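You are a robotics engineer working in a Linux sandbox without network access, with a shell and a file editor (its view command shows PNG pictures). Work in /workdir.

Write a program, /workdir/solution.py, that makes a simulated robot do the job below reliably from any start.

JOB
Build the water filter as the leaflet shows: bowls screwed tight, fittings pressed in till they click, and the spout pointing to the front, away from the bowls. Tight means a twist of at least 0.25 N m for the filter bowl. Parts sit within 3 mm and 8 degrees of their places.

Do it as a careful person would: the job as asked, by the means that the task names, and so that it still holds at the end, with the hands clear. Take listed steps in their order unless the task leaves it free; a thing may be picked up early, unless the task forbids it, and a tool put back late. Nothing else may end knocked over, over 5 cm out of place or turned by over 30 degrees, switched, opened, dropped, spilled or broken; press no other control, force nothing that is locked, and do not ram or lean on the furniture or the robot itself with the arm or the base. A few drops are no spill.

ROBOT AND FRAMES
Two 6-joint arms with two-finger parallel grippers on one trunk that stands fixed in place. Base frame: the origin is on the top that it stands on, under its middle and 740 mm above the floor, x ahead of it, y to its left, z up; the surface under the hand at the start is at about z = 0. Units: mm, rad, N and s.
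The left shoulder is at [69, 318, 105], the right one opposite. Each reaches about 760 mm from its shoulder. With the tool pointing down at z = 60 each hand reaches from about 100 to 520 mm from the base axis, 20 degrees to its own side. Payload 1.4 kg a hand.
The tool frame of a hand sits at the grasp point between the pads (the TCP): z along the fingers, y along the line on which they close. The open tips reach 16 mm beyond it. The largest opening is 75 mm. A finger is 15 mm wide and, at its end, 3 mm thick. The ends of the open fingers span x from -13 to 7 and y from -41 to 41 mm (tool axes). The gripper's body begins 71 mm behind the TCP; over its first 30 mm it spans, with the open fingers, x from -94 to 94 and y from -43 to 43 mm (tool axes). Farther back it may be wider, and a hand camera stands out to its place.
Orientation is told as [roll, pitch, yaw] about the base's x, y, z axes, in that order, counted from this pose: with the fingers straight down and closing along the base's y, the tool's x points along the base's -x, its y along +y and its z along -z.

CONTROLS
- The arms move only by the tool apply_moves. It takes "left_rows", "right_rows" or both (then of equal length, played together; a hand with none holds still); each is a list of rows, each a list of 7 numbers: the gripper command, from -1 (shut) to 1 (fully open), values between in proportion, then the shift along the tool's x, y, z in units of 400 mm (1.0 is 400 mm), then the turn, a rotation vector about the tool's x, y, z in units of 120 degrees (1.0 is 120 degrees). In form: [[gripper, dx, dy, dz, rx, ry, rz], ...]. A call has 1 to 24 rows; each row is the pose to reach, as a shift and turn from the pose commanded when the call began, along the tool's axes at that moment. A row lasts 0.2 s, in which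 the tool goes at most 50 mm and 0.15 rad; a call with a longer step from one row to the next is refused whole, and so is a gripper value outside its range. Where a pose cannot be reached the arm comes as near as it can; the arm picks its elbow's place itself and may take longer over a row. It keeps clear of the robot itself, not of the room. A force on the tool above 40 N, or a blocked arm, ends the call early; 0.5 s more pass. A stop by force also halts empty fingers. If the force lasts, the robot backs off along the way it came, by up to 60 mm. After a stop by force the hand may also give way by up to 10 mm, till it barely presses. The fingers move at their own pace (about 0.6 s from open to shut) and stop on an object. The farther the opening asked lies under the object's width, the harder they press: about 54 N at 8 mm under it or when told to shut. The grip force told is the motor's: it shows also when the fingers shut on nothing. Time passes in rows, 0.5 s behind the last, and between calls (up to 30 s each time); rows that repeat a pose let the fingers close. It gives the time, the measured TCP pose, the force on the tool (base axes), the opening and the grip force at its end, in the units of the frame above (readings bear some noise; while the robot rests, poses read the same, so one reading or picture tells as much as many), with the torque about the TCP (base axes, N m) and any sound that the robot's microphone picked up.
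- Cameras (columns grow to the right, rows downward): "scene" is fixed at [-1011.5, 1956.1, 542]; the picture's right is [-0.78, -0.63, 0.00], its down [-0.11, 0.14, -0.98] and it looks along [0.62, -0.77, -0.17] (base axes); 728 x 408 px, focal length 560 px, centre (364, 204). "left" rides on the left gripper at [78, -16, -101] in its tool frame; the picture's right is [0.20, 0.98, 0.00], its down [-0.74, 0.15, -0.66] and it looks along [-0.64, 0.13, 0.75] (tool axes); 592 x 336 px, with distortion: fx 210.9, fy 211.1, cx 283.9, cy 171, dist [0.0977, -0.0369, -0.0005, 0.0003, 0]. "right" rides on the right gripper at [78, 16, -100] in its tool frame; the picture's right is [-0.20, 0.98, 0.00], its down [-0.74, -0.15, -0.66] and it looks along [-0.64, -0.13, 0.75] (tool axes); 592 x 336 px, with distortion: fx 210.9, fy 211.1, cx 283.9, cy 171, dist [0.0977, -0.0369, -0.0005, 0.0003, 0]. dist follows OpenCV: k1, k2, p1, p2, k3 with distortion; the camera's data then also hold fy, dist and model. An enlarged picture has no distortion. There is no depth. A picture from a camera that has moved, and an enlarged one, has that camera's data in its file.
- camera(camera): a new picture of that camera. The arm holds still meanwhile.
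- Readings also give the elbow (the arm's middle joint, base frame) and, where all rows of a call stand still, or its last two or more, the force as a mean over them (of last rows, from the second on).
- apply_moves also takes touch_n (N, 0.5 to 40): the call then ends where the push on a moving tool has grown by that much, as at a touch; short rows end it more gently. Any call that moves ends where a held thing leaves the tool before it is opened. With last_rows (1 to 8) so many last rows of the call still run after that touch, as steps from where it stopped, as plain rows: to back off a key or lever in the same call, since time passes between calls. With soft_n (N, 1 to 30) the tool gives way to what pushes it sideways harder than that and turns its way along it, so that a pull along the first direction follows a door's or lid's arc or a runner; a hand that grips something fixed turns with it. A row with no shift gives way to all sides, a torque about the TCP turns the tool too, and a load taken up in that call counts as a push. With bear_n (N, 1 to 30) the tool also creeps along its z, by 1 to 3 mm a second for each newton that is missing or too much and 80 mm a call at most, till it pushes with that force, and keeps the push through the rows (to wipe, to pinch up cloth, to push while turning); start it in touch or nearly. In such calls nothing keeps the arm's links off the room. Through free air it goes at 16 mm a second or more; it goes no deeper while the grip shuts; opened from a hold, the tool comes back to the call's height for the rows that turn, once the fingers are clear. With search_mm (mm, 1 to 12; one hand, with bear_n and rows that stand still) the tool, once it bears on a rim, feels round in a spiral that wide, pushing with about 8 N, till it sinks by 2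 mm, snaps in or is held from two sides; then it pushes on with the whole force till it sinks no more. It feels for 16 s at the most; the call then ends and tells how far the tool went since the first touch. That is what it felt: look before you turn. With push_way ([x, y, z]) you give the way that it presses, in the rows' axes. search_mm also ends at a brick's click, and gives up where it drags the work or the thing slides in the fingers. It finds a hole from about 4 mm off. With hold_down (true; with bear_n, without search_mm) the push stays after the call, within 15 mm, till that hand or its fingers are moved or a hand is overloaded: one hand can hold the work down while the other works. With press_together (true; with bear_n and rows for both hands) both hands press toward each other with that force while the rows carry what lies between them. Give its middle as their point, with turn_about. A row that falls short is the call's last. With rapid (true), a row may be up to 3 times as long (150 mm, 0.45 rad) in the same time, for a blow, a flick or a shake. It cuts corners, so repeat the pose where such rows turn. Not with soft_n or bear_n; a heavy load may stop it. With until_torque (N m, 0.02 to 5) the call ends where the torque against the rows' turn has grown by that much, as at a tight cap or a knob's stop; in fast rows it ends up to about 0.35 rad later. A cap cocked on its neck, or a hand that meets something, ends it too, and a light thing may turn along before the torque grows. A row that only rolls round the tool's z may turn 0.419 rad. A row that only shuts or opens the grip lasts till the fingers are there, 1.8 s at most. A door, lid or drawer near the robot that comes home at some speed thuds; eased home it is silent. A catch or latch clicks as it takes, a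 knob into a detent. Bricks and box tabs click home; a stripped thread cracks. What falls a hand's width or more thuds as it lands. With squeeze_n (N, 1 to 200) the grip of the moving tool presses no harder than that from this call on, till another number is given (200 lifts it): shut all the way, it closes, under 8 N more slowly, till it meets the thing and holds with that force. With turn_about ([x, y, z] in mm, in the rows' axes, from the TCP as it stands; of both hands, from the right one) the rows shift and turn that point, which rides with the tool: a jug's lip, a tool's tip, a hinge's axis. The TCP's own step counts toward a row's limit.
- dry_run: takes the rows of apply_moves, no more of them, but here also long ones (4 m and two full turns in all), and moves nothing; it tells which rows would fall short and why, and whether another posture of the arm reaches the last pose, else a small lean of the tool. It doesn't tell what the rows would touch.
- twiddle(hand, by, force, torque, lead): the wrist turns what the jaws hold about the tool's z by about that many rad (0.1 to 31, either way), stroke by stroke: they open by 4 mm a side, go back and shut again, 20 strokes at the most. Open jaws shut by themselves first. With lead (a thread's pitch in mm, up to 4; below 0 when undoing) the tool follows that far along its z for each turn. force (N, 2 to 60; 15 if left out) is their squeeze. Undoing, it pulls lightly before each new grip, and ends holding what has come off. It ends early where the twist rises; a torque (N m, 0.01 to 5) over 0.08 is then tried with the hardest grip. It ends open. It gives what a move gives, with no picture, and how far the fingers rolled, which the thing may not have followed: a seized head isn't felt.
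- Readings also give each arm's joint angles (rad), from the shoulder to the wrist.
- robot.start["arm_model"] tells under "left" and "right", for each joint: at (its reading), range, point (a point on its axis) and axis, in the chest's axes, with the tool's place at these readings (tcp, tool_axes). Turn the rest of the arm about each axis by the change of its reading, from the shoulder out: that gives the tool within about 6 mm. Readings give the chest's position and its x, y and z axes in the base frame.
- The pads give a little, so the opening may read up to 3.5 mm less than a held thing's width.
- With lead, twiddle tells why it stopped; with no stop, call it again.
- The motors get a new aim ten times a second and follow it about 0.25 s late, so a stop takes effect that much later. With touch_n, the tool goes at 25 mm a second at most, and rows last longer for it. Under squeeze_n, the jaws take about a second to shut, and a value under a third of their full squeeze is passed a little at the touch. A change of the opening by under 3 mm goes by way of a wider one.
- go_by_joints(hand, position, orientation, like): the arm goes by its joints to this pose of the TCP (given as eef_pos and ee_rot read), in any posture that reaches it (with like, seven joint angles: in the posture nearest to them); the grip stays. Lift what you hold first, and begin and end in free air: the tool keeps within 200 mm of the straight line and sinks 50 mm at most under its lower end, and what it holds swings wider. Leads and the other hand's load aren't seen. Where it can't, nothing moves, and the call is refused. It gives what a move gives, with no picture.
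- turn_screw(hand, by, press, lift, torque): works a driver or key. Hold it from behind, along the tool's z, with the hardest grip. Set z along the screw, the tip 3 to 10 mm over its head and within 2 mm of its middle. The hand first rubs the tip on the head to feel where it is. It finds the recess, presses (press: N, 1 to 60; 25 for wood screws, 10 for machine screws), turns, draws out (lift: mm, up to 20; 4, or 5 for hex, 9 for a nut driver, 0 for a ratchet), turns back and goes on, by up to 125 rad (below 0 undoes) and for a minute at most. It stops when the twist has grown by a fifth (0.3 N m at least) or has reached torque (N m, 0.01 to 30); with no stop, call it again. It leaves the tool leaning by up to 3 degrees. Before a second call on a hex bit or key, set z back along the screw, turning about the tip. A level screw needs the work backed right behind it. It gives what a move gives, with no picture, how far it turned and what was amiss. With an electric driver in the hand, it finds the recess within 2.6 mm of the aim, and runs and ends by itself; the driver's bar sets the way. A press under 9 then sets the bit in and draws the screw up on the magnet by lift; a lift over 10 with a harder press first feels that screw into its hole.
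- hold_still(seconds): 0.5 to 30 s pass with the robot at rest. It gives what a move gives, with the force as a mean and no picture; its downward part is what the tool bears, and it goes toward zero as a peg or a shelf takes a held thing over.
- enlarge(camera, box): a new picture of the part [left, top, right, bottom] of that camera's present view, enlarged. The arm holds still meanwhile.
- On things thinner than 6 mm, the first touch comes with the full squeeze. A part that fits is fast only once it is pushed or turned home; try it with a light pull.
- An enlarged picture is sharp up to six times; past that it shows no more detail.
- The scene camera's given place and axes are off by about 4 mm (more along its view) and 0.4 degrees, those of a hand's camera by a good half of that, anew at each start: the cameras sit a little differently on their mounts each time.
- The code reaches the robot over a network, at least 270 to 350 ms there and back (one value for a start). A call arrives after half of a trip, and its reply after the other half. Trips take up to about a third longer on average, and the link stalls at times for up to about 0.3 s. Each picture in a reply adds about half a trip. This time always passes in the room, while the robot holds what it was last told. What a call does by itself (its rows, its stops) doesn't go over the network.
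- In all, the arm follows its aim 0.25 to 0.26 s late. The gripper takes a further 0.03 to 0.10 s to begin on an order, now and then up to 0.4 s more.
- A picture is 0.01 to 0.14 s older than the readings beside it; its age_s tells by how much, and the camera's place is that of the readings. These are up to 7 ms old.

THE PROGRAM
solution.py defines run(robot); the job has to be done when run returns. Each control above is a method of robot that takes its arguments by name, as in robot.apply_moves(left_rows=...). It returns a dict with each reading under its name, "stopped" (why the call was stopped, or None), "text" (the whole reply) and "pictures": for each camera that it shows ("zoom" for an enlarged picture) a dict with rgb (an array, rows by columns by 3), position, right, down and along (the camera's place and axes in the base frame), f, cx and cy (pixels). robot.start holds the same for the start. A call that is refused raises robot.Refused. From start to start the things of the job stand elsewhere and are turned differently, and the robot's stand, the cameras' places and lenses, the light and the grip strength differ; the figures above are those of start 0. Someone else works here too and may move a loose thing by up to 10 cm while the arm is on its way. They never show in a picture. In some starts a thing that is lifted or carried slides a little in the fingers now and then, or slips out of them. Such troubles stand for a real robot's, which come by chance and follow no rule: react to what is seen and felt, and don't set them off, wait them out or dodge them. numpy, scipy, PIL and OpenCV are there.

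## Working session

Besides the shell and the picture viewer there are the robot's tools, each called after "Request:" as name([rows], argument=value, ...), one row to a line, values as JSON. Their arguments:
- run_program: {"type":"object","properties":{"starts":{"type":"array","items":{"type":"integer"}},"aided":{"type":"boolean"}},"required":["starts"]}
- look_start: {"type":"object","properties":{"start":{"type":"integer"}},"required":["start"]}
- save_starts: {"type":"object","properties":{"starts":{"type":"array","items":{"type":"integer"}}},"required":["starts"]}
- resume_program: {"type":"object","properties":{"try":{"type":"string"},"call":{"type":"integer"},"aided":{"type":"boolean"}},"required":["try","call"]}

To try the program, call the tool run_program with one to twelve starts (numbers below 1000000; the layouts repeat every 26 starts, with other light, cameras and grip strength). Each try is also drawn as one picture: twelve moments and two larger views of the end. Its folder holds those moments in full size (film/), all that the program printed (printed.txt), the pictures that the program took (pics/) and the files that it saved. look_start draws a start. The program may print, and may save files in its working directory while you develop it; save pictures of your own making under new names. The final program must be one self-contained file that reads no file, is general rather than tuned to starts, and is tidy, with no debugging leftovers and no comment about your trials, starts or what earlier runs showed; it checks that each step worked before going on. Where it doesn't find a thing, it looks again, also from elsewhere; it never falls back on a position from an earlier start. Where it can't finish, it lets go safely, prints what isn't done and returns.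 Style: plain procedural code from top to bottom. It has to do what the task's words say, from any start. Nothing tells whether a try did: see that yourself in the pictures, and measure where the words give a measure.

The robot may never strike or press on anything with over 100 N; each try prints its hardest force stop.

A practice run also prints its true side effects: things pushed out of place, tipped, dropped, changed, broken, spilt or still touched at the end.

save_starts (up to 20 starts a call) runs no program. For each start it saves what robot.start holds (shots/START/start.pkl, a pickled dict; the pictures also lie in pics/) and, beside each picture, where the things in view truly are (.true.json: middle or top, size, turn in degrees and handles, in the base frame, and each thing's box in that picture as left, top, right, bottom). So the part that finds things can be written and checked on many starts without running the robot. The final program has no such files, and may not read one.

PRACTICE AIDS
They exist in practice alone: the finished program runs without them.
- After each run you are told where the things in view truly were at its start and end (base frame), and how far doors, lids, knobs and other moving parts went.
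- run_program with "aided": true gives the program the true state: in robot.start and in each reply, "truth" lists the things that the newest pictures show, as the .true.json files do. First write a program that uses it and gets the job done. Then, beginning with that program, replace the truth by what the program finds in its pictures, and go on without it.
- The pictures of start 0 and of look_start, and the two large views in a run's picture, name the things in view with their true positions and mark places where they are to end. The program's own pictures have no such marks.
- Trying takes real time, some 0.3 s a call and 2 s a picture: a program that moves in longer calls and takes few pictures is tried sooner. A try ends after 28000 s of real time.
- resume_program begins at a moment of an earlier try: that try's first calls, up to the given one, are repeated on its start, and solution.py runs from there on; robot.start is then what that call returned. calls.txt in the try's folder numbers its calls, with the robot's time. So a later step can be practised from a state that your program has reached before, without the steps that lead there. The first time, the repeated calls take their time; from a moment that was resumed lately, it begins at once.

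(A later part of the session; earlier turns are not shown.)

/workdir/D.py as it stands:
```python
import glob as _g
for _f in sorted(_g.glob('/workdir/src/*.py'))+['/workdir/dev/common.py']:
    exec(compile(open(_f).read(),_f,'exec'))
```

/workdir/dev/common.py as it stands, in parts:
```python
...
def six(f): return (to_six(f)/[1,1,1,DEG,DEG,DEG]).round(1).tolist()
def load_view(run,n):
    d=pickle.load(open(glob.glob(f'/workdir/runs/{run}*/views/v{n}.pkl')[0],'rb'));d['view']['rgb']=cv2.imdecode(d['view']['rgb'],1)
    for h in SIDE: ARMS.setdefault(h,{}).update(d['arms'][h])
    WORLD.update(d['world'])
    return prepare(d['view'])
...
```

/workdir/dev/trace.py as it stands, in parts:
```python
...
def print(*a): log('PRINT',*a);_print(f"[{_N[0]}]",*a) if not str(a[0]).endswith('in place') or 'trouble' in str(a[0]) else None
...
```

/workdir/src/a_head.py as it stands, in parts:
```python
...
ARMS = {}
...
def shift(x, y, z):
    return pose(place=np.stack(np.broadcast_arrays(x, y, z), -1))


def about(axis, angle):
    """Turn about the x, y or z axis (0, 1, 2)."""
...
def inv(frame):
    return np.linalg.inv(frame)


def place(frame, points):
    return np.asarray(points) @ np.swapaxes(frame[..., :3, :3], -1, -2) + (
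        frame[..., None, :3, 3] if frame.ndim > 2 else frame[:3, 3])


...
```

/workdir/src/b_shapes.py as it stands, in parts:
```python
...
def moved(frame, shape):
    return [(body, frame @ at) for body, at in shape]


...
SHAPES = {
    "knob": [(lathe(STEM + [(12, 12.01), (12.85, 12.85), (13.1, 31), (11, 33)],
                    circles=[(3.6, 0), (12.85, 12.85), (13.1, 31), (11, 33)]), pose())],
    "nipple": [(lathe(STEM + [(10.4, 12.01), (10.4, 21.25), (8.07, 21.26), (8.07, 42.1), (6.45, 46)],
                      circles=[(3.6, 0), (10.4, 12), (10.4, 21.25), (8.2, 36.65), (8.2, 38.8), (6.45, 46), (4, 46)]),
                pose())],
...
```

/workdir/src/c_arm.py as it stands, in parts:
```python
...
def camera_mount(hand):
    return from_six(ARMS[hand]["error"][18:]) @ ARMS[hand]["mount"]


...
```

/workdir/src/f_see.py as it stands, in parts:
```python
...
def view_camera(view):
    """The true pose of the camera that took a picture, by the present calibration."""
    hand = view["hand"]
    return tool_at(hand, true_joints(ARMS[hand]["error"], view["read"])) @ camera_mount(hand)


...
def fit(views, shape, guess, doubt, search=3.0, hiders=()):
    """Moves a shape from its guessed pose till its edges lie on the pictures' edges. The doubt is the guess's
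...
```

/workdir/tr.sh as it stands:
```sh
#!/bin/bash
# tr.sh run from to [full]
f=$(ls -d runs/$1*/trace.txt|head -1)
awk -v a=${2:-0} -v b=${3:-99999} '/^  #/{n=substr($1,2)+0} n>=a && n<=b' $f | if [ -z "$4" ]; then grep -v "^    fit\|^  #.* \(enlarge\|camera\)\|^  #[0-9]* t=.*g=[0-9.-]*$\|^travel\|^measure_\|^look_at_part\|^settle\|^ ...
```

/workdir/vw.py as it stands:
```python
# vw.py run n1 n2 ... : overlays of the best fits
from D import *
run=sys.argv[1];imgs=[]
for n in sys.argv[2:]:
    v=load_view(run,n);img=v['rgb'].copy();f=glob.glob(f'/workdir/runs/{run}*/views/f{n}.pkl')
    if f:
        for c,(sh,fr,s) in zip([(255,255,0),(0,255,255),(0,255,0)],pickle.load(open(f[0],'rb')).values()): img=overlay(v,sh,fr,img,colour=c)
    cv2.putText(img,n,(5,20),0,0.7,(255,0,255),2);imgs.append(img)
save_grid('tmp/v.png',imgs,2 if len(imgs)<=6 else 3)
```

```bash
cd /workdir && W=170 ./tr.sh 025_start1 430 600 | head -130
```

```text
TURN 0.04 of 0.04 twist 0.15 [-0.1 -0.7 -0.4] z 42.3
TURN 0.04 of 0.04 twist 0.11 [-0.2 -0.7 -0.4] z 42.3
TURN 0.04 of 0.04 twist 0.11 [-0.1 -1.1 -0.4] z 42.3
TURN 0.04 of 0.04 twist 0.15 [-0.4 -1.  -0.5] z 42.3
TURN 0.04 of 0.04 twist 0.08 [-0.3 -1.  -0.5] z 42.3
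TURN 0.04 of 0.04 twist 0.12 [-0.2 -1.1 -0.5] z 42.3
TURN 1.46 of 1.46 twist 0.12 [-1.7 -0.4 -1.1] z 42.0
TURN 2.09 of 2.09 twist 0.11 [ 1.5  0.1 -0.4] z 41.3
TURN 2.09 of 2.09 twist 0.12 [ 0.3 -0.2 -1.5] z 40.3
  #454 l n=24 p=[465.7,186.6,113.4] F=[2.6,1.2,3.3] w=52.9 stopped in row 11 (left hand): the torque grew by the amount aske
TURN 1.46 of 2.09 twist -0.25 [ 1.9  0.3 -0.6] z 39.3
TURN 0.04 of 0.04 twist 0.25 [ 0.3  0.8 -1. ] z 39.3
TURN 0.04 of 0.04 twist 0.73 [-0.1  0.6 -1. ] z 39.3
check_seated left bowl
BEST bowl 0.72 381 [-1.4,-0.5,1.1,-0.2,0.1,-0]
PRINT bowl 1: in place
CHECKPOINT 461 bowl blue
PLAN bowl blue bowl 0.22 right lean 58 z 89 from [ 491.2 -134.    -0.5] station None
take right bowl
BEST bowl 0.67 301 [0.6,0.7,0.1,0.1,0.3,-0]
BEST bowl 0.69 350 [-0.1,0.4,0.4,0,-0.3,-0]
lift right
bring_over right 106
line_up right 98.49999999999999
AT [-1,-4.3,110.2,-0.7,0.1,110.6] seat off [-0.5,-0.3,-0.4]
ENTER True [ 0.8  0.3 -4.3]
line_up right 13.5
AT [1.1,1.8,23.4,0.3,-0.1,109.7] seat off [0.6,-0,0.1]
ENTER True [-0.5  0.9 -3.7]
screw_on right
RANGE [-30.  70.]
  #489 r n=8 p=[469,105.5,149.5] F=[2.6,4.9,5.1] w=52.2 stopped in row 5 (right hand): the torque grew by the amount asked;
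TURN 0.32 of 0.52 twist -0.08 [1.6 1.  1.3] z 48.3
TURN 0.04 of 0.04 twist 0.12 [-0.8 -1.5 -0.4] z 48.3
TURN 0.04 of 0.04 twist 0.15 [-0.7 -1.6 -0.4] z 48.3
TURN 0.04 of 0.04 twist 0.14 [-0.7 -1.4 -0.5] z 48.3
TURN 0.04 of 0.04 twist 0.11 [-0.6 -1.2 -0.7] z 48.3
TURN 0.04 of 0.04 twist 0.13 [-0.6 -1.6 -0.6] z 48.3
TURN 0.04 of 0.04 twist 0.11 [-0.6 -1.5 -0.7] z 48.3
TURN 1.75 of 1.75 twist 0.09 [ 4.5  5.1 -3. ] z 48.0
TURN 1.75 of 1.75 twist 0.11 [  1.2   0.6 -14.4] z 47.2
TURN 1.75 of 1.75 twist 0.13 [  1.2   1.4 -15.9] z 46.3
TURN 1.75 of 1.75 twist 0.16 [  0.9  -1.8 -16.6] z 45.5
TURN 1.75 of 1.75 twist 0.04 [ -0.5  12.  -15.8] z 44.7
TURN 1.75 of 1.75 twist 0.07 [ -0.8  11.5 -15.1] z 43.8
TURN 1.75 of 1.75 twist 0.10 [ -0.9  10.1 -15.9] z 43.0
TURN 1.75 of 1.75 twist 0.07 [  0.2  10.  -16.5] z 42.2
TURN 1.75 of 1.75 twist 0.11 [ -0.8   9.4 -15.6] z 41.3
TURN 1.75 of 1.75 twist 0.09 [ -0.1  10.3 -15.7] z 40.5
  #542 r n=24 p=[472,107.6,129.2] F=[-1.1,2.5,-1.4] w=52.4 stopped in row 22 (right hand): the torque grew by the amount
TURN 0.82 of 1.75 twist -0.39 [ -6.4  13.7 -13.9] z 39.7
TURN 0.04 of 0.04 twist 0.68 [ -1.7   3.7 -15.4] z 39.7
check_seated right bowl
PRINT trouble: the base isn't where it was seen
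recover
CHECKPOINT 549 bowl blue
find_base
look_around 150 3
PLAN bowl blue bowl 0.23 right lean 58 z 89 from [471.8  99.5  38.8] station None
take right bowl
BEST bowl 0.79 254 [0.5,4,1.6,-0.4,0.1,-0]
BEST bowl 0.66 189 [-3.7,3.3,-0.9,1.7,-0.4,-0.1]
AT [-0.4,0.3,1.5,-0.2,0.1,-10.3] seat off [-1.2,-0.1,-0.2]
screw_on right
RANGE [-10.  90.]
TURN 0.17 of 0.17 twist 0.91 [ 0.8 -1.4 -1.6] z 40.0
check_seated right bowl
BEST bowl 0.82 324 [0.2,0.6,0.3,0.3,-0,0]
PRINT bowl 2: in place
CHECKPOINT 579 bowl blue
PLAN bowl blue bowl 0.29 right lean 50 z 75 from [ 307.7 -190.9   -0.3] station None
take right bowl
BEST bowl 0.59 359 [-1.5,-0.3,0.4,0.2,0.5,0.3]
BEST bowl 0.47 366 [-1.2,11.4,0.5,-0.7,0.7,-0.1]
BEST bowl 0.56 382 [0.4,0.4,0.8,0,-0.1,-0]
BEST bowl 0.28 327 [2.1,-1.3,0.5,2,0.1,-0.6]
lift right
bring_over right 106
line_up right 98.49999999999999
AT [1,-3,96.3,-1,0.1,39.7] seat off [-1.9,0.7,1.1]
AT [0.5,3.2,114.4,1.2,-0.2,39.1] seat off [-0.7,0.2,-0.8]
ENTER True [ 0.8 -0.6 -5.4]
line_up right 13.5
```

```bash
cd /workdir && W=260 ./tr.sh 025_start1 486 546 full | grep -v "^    fit" | head -90
```

```text
  #486 r n=8 p=[466.5,106,164.7] F=[0.3,-1.1,1.5] w=52.4
  #487 r n=7 p=[466.9,105.1,161.8] F=[1.9,0.7,1.1] w=52.4
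  #488 r n=8 p=[468.3,105.8,150.4] F=[-2.6,-1.6,2.4] w=52.2
ENTER True [-0.5  0.9 -3.7]
screw_on right
RANGE [-30.  70.]
  #489 r n=8 p=[469,105.5,149.5] F=[2.6,4.9,5.1] w=52.2 stopped in row 5 (right hand): the torque grew by the amount asked
TURN 0.32 of 0.52 twist -0.08 [1.6 1.  1.3] z 48.3
  #490 r n=3 p=[466.4,107.7,147.8] F=[-3.1,-6.8,2.6] w=52.2
TURN 0.04 of 0.04 twist 0.12 [-0.8 -1.5 -0.4] z 48.3
  #491 r n=3 p=[466.4,107.8,147.4] F=[-4.3,-7.8,1.7] w=52.2
TURN 0.04 of 0.04 twist 0.15 [-0.7 -1.6 -0.4] z 48.3
  #492 r n=3 p=[466.6,107.8,147] F=[-2.5,-8.6,1.2] w=52.2
TURN 0.04 of 0.04 twist 0.14 [-0.7 -1.4 -0.5] z 48.3
  #493 r n=3 p=[466.8,107.7,146.5] F=[-4.7,-7.7,0.4] w=52.2
TURN 0.04 of 0.04 twist 0.11 [-0.6 -1.2 -0.7] z 48.3
  #494 r n=3 p=[466.5,107.6,146.4] F=[-3,-7.2,1.5] w=52.2
TURN 0.04 of 0.04 twist 0.13 [-0.6 -1.6 -0.6] z 48.3
  #495 r n=3 p=[466.6,107.6,145.9] F=[-3.1,-8.3,0.9] w=52.2
TURN 0.04 of 0.04 twist 0.11 [-0.6 -1.5 -0.7] z 48.3
  #496 r n=4 p=[467.5,106.9,147.7] F=[0.1,0.8,0.9] w=73.2
  #497 r n=20 p=[472.2,102.7,149.2] F=[-7.7,-3.5,-1.6] w=73.2
  #498 r n=4 p=[468.8,102.5,148.2] F=[-9.7,-4.4,-0.2] w=53.7
  #499 r n=21 p=[467.4,106.3,143.5] F=[0.7,-2.5,4.4] w=53.2
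TURN 1.75 of 1.75 twist 0.09 [ 4.5  5.1 -3. ] z 48.0
  #500 r n=4 p=[461.4,102.8,121.7] F=[0.2,1.1,1.1] w=73.3
  #501 r n=20 p=[469.4,102.5,135.4] F=[-7.6,-4,-2.9] w=73.3
  #502 r n=4 p=[469.1,102.6,135.5] F=[-7.6,-3,-0.3] w=52.4
  #503 r n=20 p=[465.8,107.7,131.3] F=[-0.2,-4.5,1.9] w=52.4
TURN 1.75 of 1.75 twist 0.11 [  1.2   0.6 -14.4] z 47.2
  #504 r n=4 p=[462.1,104.1,121.5] F=[-0.8,-2.1,0.7] w=73.3
  #505 r n=20 p=[468.6,103.1,132.8] F=[-7.2,-3,-2.9] w=73.3
  #506 r n=4 p=[469.1,103,132.8] F=[-7.2,-1.3,-0.3] w=52.9
  #507 r n=20 p=[466.1,107.4,129] F=[0.2,-4.6,0.6] w=52.9
TURN 1.75 of 1.75 twist 0.13 [  1.2   1.4 -15.9] z 46.3
  #508 r n=4 p=[461.4,101.8,116] F=[-1,-2.9,-0.7] w=72.9
  #509 r n=20 p=[469.9,100.5,130.8] F=[-8.6,-2.9,-2.3] w=72.9
  #510 r n=4 p=[469.7,100.5,131.1] F=[-2.8,-1.7,1.1] w=52.9
  #511 r n=20 p=[463.7,107.5,127.4] F=[-1.9,-4.9,1.5] w=52.9
TURN 1.75 of 1.75 twist 0.16 [  0.9  -1.8 -16.6] z 45.5
  #512 r n=4 p=[464.4,107,129.1] F=[0.1,0,0.8] w=72.9
  #513 r n=20 p=[474.9,101.9,130.9] F=[-5.6,-2.7,-2.8] w=73.0
  #514 r n=4 p=[480.5,102.1,132.6] F=[-2.3,0.4,-0.4] w=54.6
  #515 r n=20 p=[470.6,108.2,128] F=[5.7,1.6,1.5] w=52.8
TURN 1.75 of 1.75 twist 0.04 [ -0.5  12.  -15.8] z 44.7
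  #516 r n=4 p=[459.4,104.5,116.7] F=[0.2,-0.6,1.5] w=72.8
  #517 r n=19 p=[466.1,103.7,130] F=[-8.3,-2.8,-2.4] w=72.8
  #518 r n=4 p=[473,105,131.3] F=[-1.6,1.4,-0.1] w=53.4
  #519 r n=20 p=[469.5,108.7,127.9] F=[4.3,-0.5,0.6] w=52.4
TURN 1.75 of 1.75 twist 0.07 [ -0.8  11.5 -15.1] z 43.8
  #520 r n=4 p=[458.7,102.9,115.1] F=[-2,-2.6,-0.3] w=73.3
  #521 r n=19 p=[465.3,103.9,129] F=[-8.2,-3.6,-0.9] w=73.3
  #522 r n=4 p=[471.7,104.4,129.6] F=[2.2,1.9,0.1] w=54.3
  #523 r n=20 p=[468.9,108.8,126.2] F=[4,-1.3,0.6] w=52.9
TURN 1.75 of 1.75 twist 0.10 [ -0.9  10.1 -15.9] z 43.0
  #524 r n=4 p=[460.1,103.6,114.7] F=[-1,-4.1,0.5] w=72.9
  #525 r n=19 p=[466.7,103.5,128] F=[-8.1,-2.7,-2.5] w=72.9
  #526 r n=4 p=[471.7,104.3,128.1] F=[-4.8,-0.7,0.7] w=53.4
  #527 r n=24 p=[468.5,108.4,129.4] F=[-1.6,-1.9,0.2] w=52.6
  #528 r n=17 p=[468.9,108.3,124.8] F=[3.5,-1.2,0.4] w=52.4
TURN 1.75 of 1.75 twist 0.07 [  0.2  10.  -16.5] z 42.2
  #529 r n=4 p=[458,107.4,114.9] F=[-0.6,-2,0.8] w=73.3
  #530 r n=19 p=[466.3,103,127.7] F=[-8.6,-2.6,-2.3] w=73.3
  #531 r n=4 p=[471.4,103.6,127.6] F=[-4.9,-1.9,0.4] w=54.3
  #532 r n=24 p=[468.2,108.1,128.4] F=[-0.5,-2.5,1.2] w=53.2
  #533 r n=17 p=[468.2,108.5,124.9] F=[3.4,0.3,0.4] w=53.1
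TURN 1.75 of 1.75 twist 0.11 [ -0.8   9.4 -15.6] z 41.3
  #534 r n=4 p=[459.9,103,113.2] F=[-1.1,-3.8,0.8] w=73.0
  #535 r n=19 p=[466.4,103.3,126.4] F=[-9.2,-3.8,-1.4] w=73.0
  #536 r n=4 p=[470.6,104,127.3] F=[-5.2,-0.6,-0.3] w=53.2
  #537 r n=24 p=[468.2,108.7,127.6] F=[0,-1,1.8] w=52.5
  #538 r n=17 p=[469,108.7,123.9] F=[4,-0.1,-0.8] w=52.4
TURN 1.75 of 1.75 twist 0.09 [ -0.1  10.3 -15.7] z 40.5
  #539 r n=4 p=[460.7,103.9,114.6] F=[-0.3,0.1,0.2] w=73.3
  #540 r n=19 p=[466.1,104.4,124.7] F=[-8.2,-3.3,-1.7] w=73.3
  #541 r n=4 p=[471,105.2,125.5] F=[-4,0.4,0.5] w=53.9
  #542 r n=24 p=[472,107.6,129.2] F=[-1.1,2.5,-1.4] w=52.4 stopped in row 22 (right hand): the torque grew by the amount asked
TURN 0.82 of 1.75 twist -0.39 [ -6.4  13.7 -13.9] z 39.7
  #543 r n=4 p=[470.6,110.3,127] F=[0.3,-3.2,-0.6] w=52.2
TURN 0.04 of 0.04 twist 0.68 [ -1.7   3.7 -15.4] z 39.7
  #544 r n=4 p=[473.5,107.4,129.7] F=[3.2,6.1,-4.8] w=52.2
let_go right
  #545 r n=4 p=[463.3,106.3,122.5] F=[0.1,2.6,-1.4] w=71.2
withdraw right
  #546 r n=8 p=[431.1,67.2,152.2] F=[3.7,4.7,0.8] w=71.2
check_seated right bowl
```

```bash
cd /workdir && for r in 025_start1 025_start14 025_start2 025_start5; do echo == $r; W=150 ./tr.sh $r 0 9999 | awk '/^PLAN bowl/{print} /^RANGE/{print} /^TURN/{if($4>0.05||$6>0.3) printf "%s/%s t%s %s %s %s %s| ", $2,$4,$6,$7,$8,$9,$10} /bowl.*in place|trouble/{print ""; print}' | cut -c1-900 | grep -A40 "PLAN bowl" | head -24; done
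```

```text
== 025_start1
PLAN bowl blue bowl 0.55 left lean 43 z 75 from [ 407.9 -180.1    0.3] station None
RANGE [-50.  70.]
0.87/0.87 t0.13 [-1.4 0.5 -0.5] z| 2.09/2.09 t0.09 [-2.2 -1.1 -2.5] z| 2.09/2.09 t0.08 [-1.5 -0.4 -0.9] z| 2.09/2.09 t0.13 [-1.4 -0.4 -1.3] z| 2.09/2.09 t0.10 [-0.3 -0.8 -1.8] z| 2.09/2.09 t0.11 [-2.2 -0.5 -0.9] z| 0.39/2.09 t-0.13 [ 0.9 -0.5 -0.1]| 1.46/1.46 t0.12 [-1.7 -0.4 -1.1] z| 2.09/2.09 t0.11 [ 1.5 0.1 -0.4]| 2.09/2.09 t0.12 [ 0.3 -0.2 -1.5]| 1.46/2.09 t-0.25 [ 1.9 0.3 -0.6]| 0.04/0.04 t0.73 [-0.1 0.6 -1. ]| 
PRINT bowl 1: in place
PLAN bowl blue bowl 0.22 right lean 58 z 89 from [ 491.2 -134.    -0.5] station None
RANGE [-30.  70.]
0.32/0.52 t-0.08 [1.6 1. 1.3] z| 1.75/1.75 t0.09 [ 4.5 5.1 -3.| 1.75/1.75 t0.11 [ 1.2 0.6 -14.4]| 1.75/1.75 t0.13 [ 1.2 1.4 -15.9]| 1.75/1.75 t0.16 [ 0.9 -1.8 -16.6]| 1.75/1.75 t0.04 [ -0.5 12. -15.8]| 1.75/1.75 t0.07 [ -0.8 11.5 -15.1]| 1.75/1.75 t0.10 [ -0.9 10.1 -15.9]| 1.75/1.75 t0.07 [ 0.2 10. -16.5]| 1.75/1.75 t0.11 [ -0.8 9.4 -15.6]| 1.75/1.75 t0.09 [ -0.1 10.3 -15.7]| 0.82/1.75 t-0.39 [ -6.4 13.7 -13.9]| 0.04/0.04 t0.68 [ -1.7 3.7 -15.4]| 
PRINT trouble: the base isn't where it was seen
PLAN bowl blue bowl 0.23 right lean 58 z 89 from [471.8  99.5  38.8] station None
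RANGE [-10.  90.]
0.17/0.17 t0.91 [ 0.8 -1.4 -1.6]| 
PRINT bowl 2: in place
PLAN bowl blue bowl 0.29 right lean 50 z 75 from [ 307.7 -190.9   -0.3] station None
RANGE [-40.  50.]
0.70/0.70 t0.10 [ 0.6 -0.5 -1.4]| 1.57/1.57 t0.12 [ 3.7 4.6 -2.7]| 1.57/1.57 t0.11 [ 2.7 1.7 -12.1]| 1.57/1.57 t0.07 [ 2.9 3. -11.1]| 1.57/1.57 t0.13 [ 3.2 1.9 -13.3]| 1.57/1.57 t0.09 [ 2.9 1.9 -13.1]| 1.57/1.57 t0.10 [ 3.3 3.7 -11.7]| 1.57/1.57 t0.13 [ 2.9 2. -13.7]| 1.57/1.57 t0.10 [ 2.8 2.6 -12.8]| 1.57/1.57 t0.12 [ 3.3 2.3 -12.5]| 1.57/1.57 t0.10 [ 3. 1. -12.9]| 1.57/1.57 t0.14 [ 2.7 1. -14.1]| 1.10/1.57 t-0.31 [ 2.8 1.7 -12.| 0.04/0.04 t0.57 [ 2.2 -3.7 -13.5]| 0.04/0.04 t1.03 [ 2. -3.8 -12.| 
PRINT bowl 3: in place

PRINT trouble: there was no click
== 025_start14
PLAN bowl blue bowl 0.55 left lean 43 z 75 from [335.7 -34.1   0.4] station None
RANGE [-40.  40.]
0.70/0.70 t0.04 [ 2.2 8.4 -0.7]| 1.40/1.40 t0.02 [-1.3 2.1 -7.7] z| 1.40/1.40 t-0.00 [0.6 3.4 2.6] z| 1.40/1.40 t0.03 [1.7 4. 6.9] z| 1.40/1.40 t-0.03 [1.3 3.7 7.3] z| 1.40/1.40 t0.02 [ 2.9 5. 10.3]| 1.40/1.40 t0.01 [1. 3.5 4.1] z| 1.40/1.40 t0.00 [2.3 4.3 6.9] z| 1.40/1.40 t0.05 [2.3 4.2 6.1] z| 1.14/1.40 t-0.67 [2.1 6.7 4.1] z| 1.40/1.40 t0.01 [-2.2 2.9 10.1] z| 0.52/1.40 t-0.08 [-0.2 4.6 3.5] z| 0.64/0.64 t0.00 [-5.4 -0.3 2.1] z| 1.40/1.40 t0.03 [-0.3 2.7 7.4] z| 0.49/1.40 t-0.09 [-0.8 4.8 3.1] z| 0.66/0.66 t0.03 [-3.7 0.8 1.2] z| 0.03/1.40 t-0.07 [-1.2 5. 6.8] z| 1.12/1.12 t0.02 [-2.4 1.7 4.5] z| 0.41/1.40 t-0.11 [-1.1 7.2 9. ]| 0.74/0.74 t-0.01 [-1.6 0.7 6.9] z| 0.42/1.40 t-0.08 [-0.6 7.9 11.5] z| 0.73/0.73 t0.01 [1. 1.5 8.6] z| 0.62/1.40 t-0.02 [0.5 5.2 6.1] z| 0.22/0.54 t-0.37 [-1.3 1.2 5.5] z| 0.04/0.04 t0.98 [-2.5 0.6 3.8] z| 
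PRINT bowl 1: in place
PLAN bowl blue bowl 0.36 left lean 35 z 89 from [410.  -27.   -0.1] station None
RANGE [-80.  40.]
1.40/1.40 t0.14 [-1. -0. -1.3] z| 2.09/2.09 t0.13 [ 1.3 -1.1 -0.4]| 2.09/2.09 t0.09 [ 0.5 -1. -0.9]| 2.09/2.09 t0.12 [ 0.3 -0.6 -1.3]| 2.09/2.09 t0.11 [-0.9 -0.8 -1.2] z| 2.09/2.09 t0.12 [ 0.8 -0.4 -2.| 2.09/2.09 t0.11 [ 1.6 -0.8 -0.5]| 2.09/2.09 t0.12 [ 0.1 -1.1 -2.3]| 2.09/2.09 t0.12 [ 5.9 0.4 -2.7]| 0.04/2.09 t-0.11 [ 1.9 3.4 -7.5]| 1.08/1.81 t-0.07 [ 0.1 -9.5 -7.7]| 0.04/0.04 t0.45 [ 0.2 -8. -7.6]| 0.04/0.04 t0.97 [ 0.1 -7.9 -7.8]| 
PRINT bowl 2: in place
PLAN bowl blue bowl 0.35 left lean 35 z 89 from [493.  -20.4  -1.1] station None
RANGE [-80.  40.]
1.40/1.40 t0.12 [ 1.2 -0.1 -1.2]| 2.09/2.09 t0.10 [ 4.7 -0.7 0.3]| 2.09/2.09 t0.11 [ 1.7 -1.6 -1.3]| 2.09/2.09 t0.12 [ 3.9 -0.4 -0.9]| 2.09/2.09 t0.11 [ 2.8 -0.8 -1.5]| 2.09/2.09 t0.12 [ 9.5 0.1 -2.4]| 2.09/2.09 t0.14 [ 7.6 -0.1 -7.8]| 2.09/2.09 t0.10 [ 8.7 -0.1 -8.2]| 0.04/2.09 t-0.10 [ 2.4 1.7 -7.5]| 1.82/1.82 t0.11 [ 0.5 -1.3 -8.8]| 1.15/2.09 t-0.10 [ 6.3 4.2 -8.7]| 0.04/0.04 t0.56 [ 2.2 -2.1 -8.6]| 0.04/0.04 t0.91 [ 2. -2. -8.7]| 
PRINT bowl 3: in place

PRINT trouble: the spout isn't where it was seen
== 025_start2
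PLAN bowl blue bowl 0.43 right lean 50 z 75 from [ 418.6 -104.7   -1. ] station None
RANGE [-70.  50.]
1.22/1.22 t0.15 [ 2.1 1. -0.1]| 1.60/2.09 t-0.11 [-0.3 1.9 -1.2] z| 0.25/0.25 t0.18 [ 3.1 2.5 -0.8]| 2.09/2.09 t0.12 [-1.5 -3.7 -1.4] z| 2.09/2.09 t0.14 [ 1.1 0.2 -0.4]| 2.09/2.09 t0.14 [ 0.1 -1.2 0.6]| 2.09/2.09 t0.13 [ 0.2 -1.6 0.3]| 2.09/2.09 t0.14 [ 0.4 0.6 -0.4]| 2.09/2.09 t0.14 [ 0.8 0.8 -1.3]| 2.09/2.09 t0.16 [ 0.3 0.9 -0.9]| 2.09/2.09 t0.14 [0.6 0.8 0.4] z| 0.35/2.09 t-0.28 [-0.7 -0.1 1.1] z| 0.04/0.04 t0.65 [-0.1 0.7 -0.3] z| 
PRINT bowl 1: in place
PLAN bowl blue bowl 0.50 left lean 43 z 75 from [ 333.6 -154.2   -0.5] station None
RANGE [-50.  70.]
0.87/0.87 t0.07 [ 1.3 -1. -1.1]| 2.09/2.09 t0.09 [ 0.2 1.3 -1.3]| 2.09/2.09 t0.10 [-0.8 1.6 -1.5] z| 2.09/2.09 t0.08 [ 0.3 1.1 -0.9]| 2.09/2.09 t0.06 [-0. 1.2 -2.8] z| 2.09/2.09 t0.08 [ 0.1 1.6 -1.6]| 2.09/2.09 t0.09 [ 1.3 1. -1.3]| 2.09/2.09 t0.05 [ 0. 1.8 -0.8]| 2.09/2.09 t0.09 [ 2.2 1. -2.8]| 1.57/2.09 t-0.06 [-1.2 1.8 -1.4] z| 0.04/0.04 t0.60 [ 0.4 1.1 -1.8]| 0.04/0.04 t0.80 [ 1.1 1.2 -1.8]| 
PRINT bowl 2: in place
PLAN bowl blue bowl 0.44 left lean 58 z 75 from [ 501.7 -164.8   -0.9] station None
RANGE [-40.  60.]
0.70/0.70 t0.06 [ 0.9 -0.7 -1.| 1.37/1.75 t-0.08 [-1.7 0.5 0.7] z| 1.75/1.75 t0.11 [-1. 0.6 -1.7] z| 1.75/1.75 t0.10 [ 0. 0.3 -2.1]| 1.75/1.75 t0.09 [ 0.8 0.5 -3.7]| 1.75/1.75 t0.12 [ 1.5 0.7 -2.4]| 1.75/1.75 t0.08 [-0.4 0.2 -1. ]| 1.75/1.75 t0.13 [-0.4 0.9 -1.9] z| 1.75/1.75 t0.04 [-0.7 0.9 -1.4] z| 1.75/1.75 t0.11 [-0.4 0.4 -0.9] z| 1.75/1.75 t0.11 [ 0.8 1.1 -2.9]| 1.75/1.75 t0.12 [ 2.3 1.2 -4.| 0.73/1.75 t-0.50 [-2.9 -2. 0.6] z| 0.04/0.04 t0.44 [-1.4 -2.5 0.3] z| 0.04/0.04 t1.43 [-1.1 -2.3 0.3] z| 
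PRINT bowl 3: in place
== 025_start5
PLAN bowl blue bowl 0.57 left lean 43 z 75 from [ 353.5 -159.6   -0.5] station None
RANGE [-40. 100.]
0.70/0.70 t0.13 [ 1.5 -0.5 -0.6]| 2.44/2.44 t0.19 [-8.4 -3.1 -7.1] z| 2.44/2.44 t0.10 [ 6.1 -2. -8.6]| 2.44/2.44 t0.12 [ -2.1 -2.2 -12.6]| 2.44/2.44 t0.09 [ 4.8 -2. -10.1]| 2.44/2.44 t0.10 [ 5. -2.4 -10.2]| 2.44/2.44 t0.19 [ -7.2 -2.7 -11.9]| 2.44/2.44 t0.06 [ 7.4 -2.8 -10.2]| 1.68/2.44 t-0.09 [-7.8 -9.1 -9.3] z| 0.04/0.04 t0.62 [-13.5 -12.1 -9.2] z| 0.04/0.04 t1.06 [-14.1 -12.1 -9.1] z| 
PRINT bowl 1: in place
PLAN bowl blue bowl 0.39 right lean 58 z 89 from [ 444.6 -180.8   -0.7] station None
RANGE [-90.  30.]
1.57/1.57 t0.17 [-0.5 -2. -0.4] z| 1.46/2.09 t-0.10 [1.5 0.4 3.3] z| 0.39/0.39 t0.13 [-1.2 -1.8 3. ]| 2.09/2.09 t0.13 [ 0.5 2.3 -1.3]| 2.09/2.09 t0.16 [ 0.3 -0.3 0.1]| 2.09/2.09 t0.17 [ 0.8 0.4 -0.2]| 2.09/2.09 t0.16 [ 0.4 -1.9 -0.2]| 2.09/2.09 t0.18 [ 0.6 -0.5 1.7]| 2.09/2.09 t0.11 [0.6 2.6 0.1] z| 2.09/2.09 t0.15 [ 0.2 -0.9 1.3]| 1.60/2.09 t-0.66 [1.6 1.5 1.5] z| 0.04/0.04 t0.86 [ 0.2 -1.3 0.2]| 
PRINT bowl 2: in place
PLAN bowl blue bowl 0.39 right lean 43 z 89 from [ 244.2 -181.4   -0.2] station None
RANGE [-80.  40.]
1.40/1.40 t0.13 [-0.7 -0.2 -0.5] z| 1.17/2.09 t-0.12 [ 2.1 -0.4 2.6]| 0.69/0.69 t0.11 [-1.4 -1. 2.1] z| 2.09/2.09 t0.15 [ 1.5 5.2 -1.2]| 2.09/2.09 t0.10 [ 0.7 1.1 -1.1]| 2.09/2.09 t0.14 [ 1.4 2.3 -0.7]| 2.09/2.09 t0.14 [ 1.6 3.1 -0.| 2.09/2.09 t0.12 [ 1.2 3.2 -1.6]| 2.09/2.09 t0.11 [ 1.4 2.6 -1.1]| 2.09/2.09 t0.09 [ 1.2 1.7 -1.2]| 1.19/2.09 t-0.39 [0.5 2.1 0.8] z| 0.04/0.04 t0.63 [-0.7 0.5 0.1] z| 0.04/0.04 t1.04 [-0.6 0.2 0.1] z| 
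PRINT bowl 3: in place
```

```bash
cd /workdir && f=$(ls runs/025_start14*/trace.txt); n=$(awk '/^  #/{n=substr($1,2)+0} /^screw_on/{print n; exit}' $f); W=200 ./tr.sh 025_start14 $((n-14)) $((n+24)) full | grep -v "^    fit" | head -70; grep LOOSE $f | head -1 | sed 's/.*BASE/BASE/'
```

```text
AT [3.3,6.2,15.9,2.9,-6,76.4] seat off [-0.8,-0.2,-0.5]
  #390 l n=6 p=[488.3,285.1,113.5] F=[-4.2,0.3,-1.6] w=52.0
AT [1.8,2.8,10.3,0.5,3.8,75.1] seat off [-0.9,-0.3,-0.2]
  #393 l n=6 p=[484.2,292,114.9] F=[6.2,0.8,0.2] w=52.1
AT [-0.4,0.5,9.6,0.2,-0.2,76.2] seat off [0.2,1.5,0.5]
settle left
  #396 l n=7 p=[483.4,288.9,113.8] F=[-9.8,6.3,11] w=52.2
  #397 l n=7 p=[483.3,288.8,114.1] F=[-7,5.8,10.1] w=52.2
  #398 l n=7 p=[483.3,289,114.1] F=[-6,5.6,9.9] w=52.2
  #399 l n=7 p=[483.3,288.9,114.1] F=[-6.5,4.8,9.3] w=52.2
  #400 l n=7 p=[483.3,288.9,114.1] F=[-6.6,5.7,8.5] w=52.2
  #401 l n=7 p=[483.3,288.9,114.2] F=[-6,5.1,8.8] w=52.2
  #402 l n=8 p=[483.6,289.1,113.7] F=[-15,7.5,14] w=52.1
ENTER True [ 5.4 11.5 -7.1]
screw_on left
RANGE [-40.  40.]
  #403 l n=9 p=[485.9,287.1,105] F=[4.7,1.1,6.6] w=51.8
TURN 0.70 of 0.70 twist 0.04 [ 2.2  8.4 -0.7] z 45.6
  #404 l n=4 p=[486.1,282,91.6] F=[0.3,0.2,1] w=73.0
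  #405 l n=19 p=[486,284.7,105.9] F=[-3.6,2.4,-0.1] w=73.0
  #406 l n=4 p=[485.6,289.7,107] F=[-3.5,2.9,0.1] w=52.2
  #407 l n=16 p=[480.8,289.4,97.5] F=[4.1,-0.8,1.7] w=52.1
TURN 1.40 of 1.40 twist 0.02 [-1.3  2.1 -7.7] z 45.3
  #408 l n=4 p=[477.6,289.1,93.9] F=[-1.3,-0.7,0] w=73.1
  #409 l n=19 p=[484.3,291,117.4] F=[-2.7,2,-1.8] w=73.1
  #410 l n=4 p=[483.7,292.9,117] F=[-3.7,1.6,0.5] w=52.0
  #411 l n=16 p=[480.2,288.6,107.3] F=[4.3,-1.6,3] w=51.8
TURN 1.40 of 1.40 twist -0.00 [0.6 3.4 2.6] z 44.6
  #412 l n=4 p=[480.3,289,103.9] F=[0.4,-0.9,1.8] w=72.8
  #413 l n=19 p=[484.4,292.3,121.7] F=[-4.2,1.7,-0.5] w=72.8
  #414 l n=4 p=[484.2,293.6,121.2] F=[-2.8,1.9,0.5] w=51.8
  #415 l n=16 p=[480.7,288,111.1] F=[4,-2.1,4.7] w=51.6
TURN 1.40 of 1.40 twist 0.03 [1.7 4.  6.9] z 43.9
  #416 l n=4 p=[480.7,288.2,104.6] F=[0.9,0.8,1.6] w=72.6
  #417 l n=19 p=[483.6,291.7,120.4] F=[-3.2,1.8,-0.8] w=72.6
  #418 l n=4 p=[483.2,293.2,120.1] F=[-3.9,1.6,-0.1] w=52.0
  #419 l n=16 p=[480.1,288.6,110.9] F=[4,-0.9,4.2] w=51.7
TURN 1.40 of 1.40 twist -0.03 [1.3 3.7 7.3] z 43.3
  #420 l n=4 p=[479.8,288,104.5] F=[0.1,0.2,1.2] w=72.7
  #421 l n=19 p=[484.9,291.6,123.7] F=[-4.2,1.8,0.1] w=72.7
  #422 l n=4 p=[484.6,293.7,123.4] F=[-5.9,1.8,1.3] w=52.1
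  #423 l n=24 p=[484.8,289.4,116.5] F=[0.8,-1.5,6.4] w=51.6
  #424 l n=10 p=[481,287.1,113.2] F=[3.1,-0.5,5.4] w=51.6
TURN 1.40 of 1.40 twist 0.02 [ 2.9  5.  10.3] z 42.6
  #425 l n=4 p=[479.5,287.9,102.6] F=[1.2,1.4,1.8] w=72.6
  #426 l n=19 p=[483.8,292.2,116.6] F=[-2.2,1,-1.2] w=72.6
BASE [452.7, 208.7, 0.0, -0.0, -0.0, -94.1]
```

```bash
cd /workdir && W=200 ./tr.sh 025_start14 366 392 full | head -70
```

```text
    fit 1v 2b s=0.26 n=245 d=[1,1.6,-1.5,-0,2.2,0.3]
    fit 1v 2b s=0.30 n=246 d=[0,-0.2,-0.7,0.1,0.9,-0.1]
    fit 1v 2b s=0.20 n=236 d=[-2.3,1.6,-4.4,-0.1,1.5,0.4]
    fit 1v 2b s=0.22 n=239 d=[-0.1,0.3,-0.7,0.2,1.1,-0.2]
    fit 1v 2b s=0.18 n=243 d=[-2.1,0.7,-2.8,-0.6,-4.9,0.7]
    fit 1v 2b s=0.23 n=240 d=[-1.1,0.4,-2.3,-0.7,2.1,0.7]
    fit 1v 2b s=0.29 n=247 d=[0.9,1.3,-2.2,0.1,-6.5,0.2]
    fit 1v 2b s=0.29 n=244 d=[-0,0.1,0.2,0.1,-0.1,-0.1]
    fit 1v 2b s=0.20 n=219 d=[1.2,0.8,-1.9,-0.1,-5,0.2]
    fit 1v 2b s=0.19 n=222 d=[0.2,0,-0.6,0,-0.2,-0]
    fit 1v 2b s=0.23 n=260 d=[1.5,-0.5,1.8,-0,6.9,-0.1]
    fit 1v 2b s=0.24 n=259 d=[0.1,0,-0.3,0.1,-0.1,-0.2]
    fit 1v 2b s=0.20 n=238 d=[-1.8,1.1,-1.5,-1.1,2.2,1]
    fit 1v 2b s=0.21 n=236 d=[-0,0.1,-2.1,-0.5,1,0.4]
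    fit 1v 2b s=0.16 n=230 d=[-2,1,0.1,-0.5,7.2,0.4]
    fit 1v 2b s=0.15 n=229 d=[-0.4,-0,0.3,-0.2,0.4,0.1]
    fit 1v 2b s=0.18 n=262 d=[-2.5,0.6,0.8,0.2,5,-0.4]
    fit 1v 2b s=0.16 n=253 d=[-0.1,0.1,0.3,0,0,-0]
bring_over left 106
travel left
  #367 l n=2 p=[342.9,-41.3,80.9] F=[1.6,-2.7,-0.9] w=52.0
  #368 l n=4 p=[301.1,-38.3,98.1] F=[2.2,-3.6,-0.3] w=52.0
  #369 l n=7 p=[299.8,-17.6,283.7] F=[1.1,0.7,-3.8] w=52.0
  #370 l n=15 p=[475.9,309.3,194.4] F=[-3.4,-2.6,-2.8] w=52.0
line_up left 98.49999999999999
  #371 l n=6 p=[477.3,295.4,191.3] F=[-3.2,0,-2.3] w=52.0
    fit 1v 2b s=0.29 n=229 d=[1.3,1.4,-1.4,-0.4,-0.7,0.7]
    fit 1v 2b s=0.31 n=230 d=[-0.1,0.2,0.5,-0,-0.1,0]
    fit 1v 2b s=0.17 n=229 d=[-0.2,-0,-0.5,0.1,-3,-0.1]
    fit 1v 2b s=0.18 n=229 d=[0.3,0.2,-0.7,0.1,-0.5,-0.1]
    fit 1v 2b s=0.23 n=247 d=[-3,-1.2,-1.1,-0.4,0.2,0.3]
    fit 1v 2b s=0.24 n=244 d=[-0.7,-0.2,-1.2,-0.4,1.3,0.4]
    fit 1v 2b s=0.27 n=258 d=[2.3,1.9,-4.3,0.2,-3,0.2]
    fit 1v 2b s=0.30 n=255 d=[0.4,-0,-1.3,0.2,-0.1,-0.3]
    fit 1v 2b s=0.22 n=220 d=[0.6,0.6,1.5,-0.6,5.1,0.5]
    fit 1v 2b s=0.35 n=224 d=[0.4,0.9,-1.1,-1.1,1,1.1]
    fit 1v 2b s=0.24 n=246 d=[1.2,-0.2,1.8,-0.3,3.2,0.4]
    fit 1v 2b s=0.28 n=245 d=[0.1,-0.3,0.1,-0.3,-0,0.4]
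    fit 1v 2b s=0.24 n=234 d=[-1.3,-0.7,-3,0.2,2.3,-0.2]
    fit 1v 2b s=0.22 n=222 d=[0.1,0,-1.2,-0,0.6,0.1]
    fit 1v 2b s=0.17 n=223 d=[-0.4,-0.8,1.8,0.1,3.5,-0.1]
    fit 1v 2b s=0.19 n=219 d=[-0.3,-0.1,1.1,0,0.7,-0.1]
    fit 1v 2b s=0.27 n=259 d=[-1.3,0.1,-1.7,-0.1,3.3,0.3]
    fit 1v 2b s=0.28 n=262 d=[0,0.2,-0.5,0.2,-0.4,-0.3]
    fit 2v 16b s=0.81 n=286 d=[-0.6,0,-0.4,0.2,0.1,0.5]
    fit 2v 16b s=0.81 n=287 d=[-0,0,-0,0,-0,-0]
AT [1.7,-0.2,86.8,7.2,-6.2,80] seat off [-0.6,0,-0.4]
  #374 l n=7 p=[476.1,292.8,191.2] F=[-4.8,-0.3,-4.1] w=52.0
    fit 1v 2b s=0.31 n=239 d=[-0.2,0.1,0.7,0.4,2.3,-0.4]
    fit 1v 2b s=0.30 n=240 d=[-0.3,0.2,0.4,0.1,0.3,-0.1]
    fit 1v 2b s=0.22 n=230 d=[0.6,-0.1,-3.2,-0.4,-5,0.5]
    fit 1v 2b s=0.21 n=232 d=[0.2,0,-1.1,-0.2,0.4,0.2]
    fit 1v 2b s=0.15 n=245 d=[1.9,0,0,-0.1,-1.5,0.1]
    fit 1v 2b s=0.14 n=246 d=[1.1,-0.2,0.3,-0.1,-1.4,0.1]
    fit 1v 2b s=0.32 n=250 d=[0.4,0.8,-3.2,-0,-2.9,0.2]
    fit 1v 2b s=0.33 n=237 d=[0.5,0.4,-1.2,0.5,-1.2,-0.5]
    fit 1v 2b s=0.31 n=221 d=[0.6,0.5,-1.2,0.5,7,-0.3]
    fit 1v 2b s=0.31 n=224 d=[-0,0,-0.1,0.1,0.2,-0.1]
    fit 1v 2b s=0.25 n=247 d=[2.5,1.3,2.5,0.1,0.5,0.1]
    fit 1v 2b s=0.27 n=244 d=[0.3,0.3,-0.1,0.1,-0.2,-0.1]
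    fit 1v 2b s=0.24 n=224 d=[-1.9,-1.3,-2.1,-0.3,1.8,0]
    fit 1v 2b s=0.28 n=224 d=[-0.6,-0.3,-1.4,-0.4,1.6,0.3]
    fit 1v 2b s=0.18 n=222 d=[-0.1,-0.6,-0.7,0,1.3,-0.1]
    fit 1v 2b s=0.18 n=222 d=[-0.1,-0.2,0.1,-0.1,-0.3,0]
    fit 1v 2b s=0.23 n=259 d=[-3,-0.4,1.2,0.1,7.2,-0.3]
    fit 1v 2b s=0.28 n=255 d=[-0.6,-0.5,1.1,-0.2,1.5,0.3]
    fit 2v 16b s=0.81 n=314 d=[-1.3,-0.6,-0.3,0.1,0.1,0.5]
    fit 2v 16b s=0.81 n=315 d=[-0,-0.1,0,0,0,0]
AT [5.1,-6,87.5,1.9,-2,79.1] seat off [-1.3,-0.7,-0.3]
  #377 l n=6 p=[476,300.6,186.4] F=[-4,-1.2,-3.7] w=52.0
```

```bash
cd /workdir && W=200 ./tr.sh 025_start14 352 366 | head; ls runs/025_start14*/views | grep -E "v3(5[3-9]|6[0-9]|7[0-9]|8[0-9]|9[0-5])\." | tr '\n' ' '; python3 vw.py 025_start14 359 361 366 373 389 395
```

```text
BEST bowl 0.80 345 [-0.3,-1.6,0.5,-0.6,-0.3,-0.2]
BEST bowl 0.75 379 [1.6,1.1,0.7,0.2,-0.3,0.3]
lift left
bring_over left 106
v354.pkl v356.pkl v366.pkl v372.pkl v373.pkl v375.pkl v376.pkl v378.pkl v379.pkl v388.pkl v389.pkl v391.pkl v392.pkl v394.pkl v395.pkl Traceback (most recent call last):
  File "/workdir/vw.py", line 5, in <module>
    v=load_view(run,n);img=v['rgb'].copy();f=glob.glob(f'/workdir/runs/{run}*/views/f{n}.pkl')
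  File "/workdir/dev/common.py", line 77, in load_view
    d=pickle.load(open(glob.glob(f'/workdir/runs/{run}*/views/v{n}.pkl')[0],'rb'));d['view']['rgb']=cv2.imdecode(d['view']['rgb'],1)
                       ~~~~~~~~~~~~~~~~~~~~~~~~~~~~~~~~~~~~~~~~~~~~~~~~~^^^
IndexError: list index out of range
```

```bash
cd /workdir && python3 vw.py 025_start14 354 356 366 373 388 389
```

```text
(no output)
```

View /workdir/tmp/v.png

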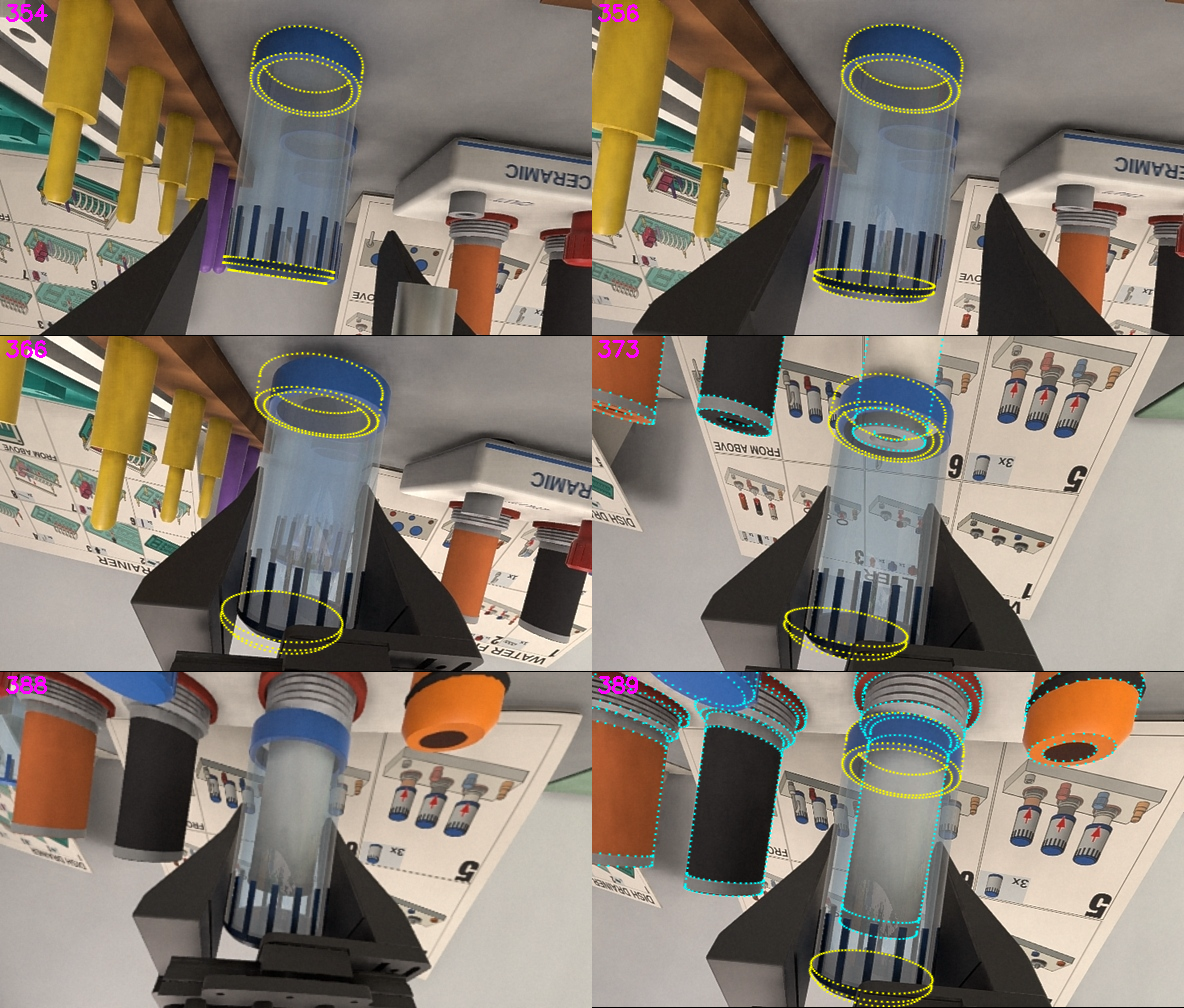

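```bash
cd /workdir && cat > t11.py <<'E'
from D import *
for n in (366,373,389):
    v=load_view('025_start14',n);hand='left';held=ARMS[hand]['held'];kind=held['kind']
    tool=view_camera(v)@inv(camera_mount(hand));ih=held['in_hand']
    print(n,'guess',six(ih), 'pinch',place(ih,(0,0,76)))
    res=[]
    R=np.random.default_rng(0)
    for k in range(60):
        g=shift(*R.normal(size=3)*[6,3,6])@about(1,R.normal()*0.1)@ih
        for reach in (4,2,1.2):
            r=fit([v],moved(g,SHAPES[kind]),tool,(3,3,3,.04,.06,.04),reach);g=inv(tool)@r['pose']@g
        res.append((r['score'],g))
    res.sort(key=lambda x:-x[0])
    for s,g in res[:3]: print('  %.2f'%s,'mouth',g[:3,3],'axis',(g[:3,2]*100).round(1),'pinch',place(g,(0,0,76)))
    print('  guess mouth',ih[:3,3],(ih[:3,2]*100).round(1),'n good',sum(s>res[0][0]-.1 for s,g in res))
E
python3 t11.py
```

```text
366 guess [40.8, -6.4, 29.0, -10.1, -132.3, 5.3] pinch [-15.2  -7.2 -22.4]
  0.67 mouth [41.5  0.3 29.2] axis [-74.   -0.2 -67.3] pinch [-14.7   0.1 -21.9]
  0.67 mouth [41.5  0.3 29.2] axis [-74.   -0.2 -67.2] pinch [-14.7   0.1 -21.9]
  0.66 mouth [41.5  0.3 29.2] axis [-74.   -0.2 -67.3] pinch [-14.7   0.1 -22. ]
  guess mouth [40.8 -6.4 29. ] [-73.6  -1.1 -67.7] n good 36
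373 guess [40.8, -6.4, 29.0, -10.1, -132.3, 5.3] pinch [-15.2  -7.2 -22.4]
  0.75 mouth [40.6  0.1 30.2] axis [-69.7   0.2 -71.7] pinch [-12.4   0.2 -24.3]
  0.75 mouth [40.6  0.1 30.2] axis [-69.7   0.2 -71.7] pinch [-12.4   0.2 -24.3]
  0.75 mouth [40.6  0.1 30.2] axis [-69.7   0.2 -71.7] pinch [-12.4   0.2 -24.3]
  guess mouth [40.8 -6.4 29. ] [-73.6  -1.1 -67.7] n good 6
389 guess [40.9, -3.2, 31.3, -9.4, -133.5, 7.0] pinch [-14.   -6.1 -21.2]
  0.52 mouth [41.9  0.  28.6] axis [-72.6   0.5 -68.8] pinch [-13.3   0.4 -23.7]
  0.52 mouth [41.9  0.  28.6] axis [-72.6   0.4 -68.8] pinch [-13.3   0.4 -23.7]
  0.51 mouth [41.9  0.  28.6] axis [-72.7   0.5 -68.7] pinch [-13.3   0.4 -23.6]
  guess mouth [40.9 -3.2 31.3] [-72.2  -3.8 -69. ] n good 32
```

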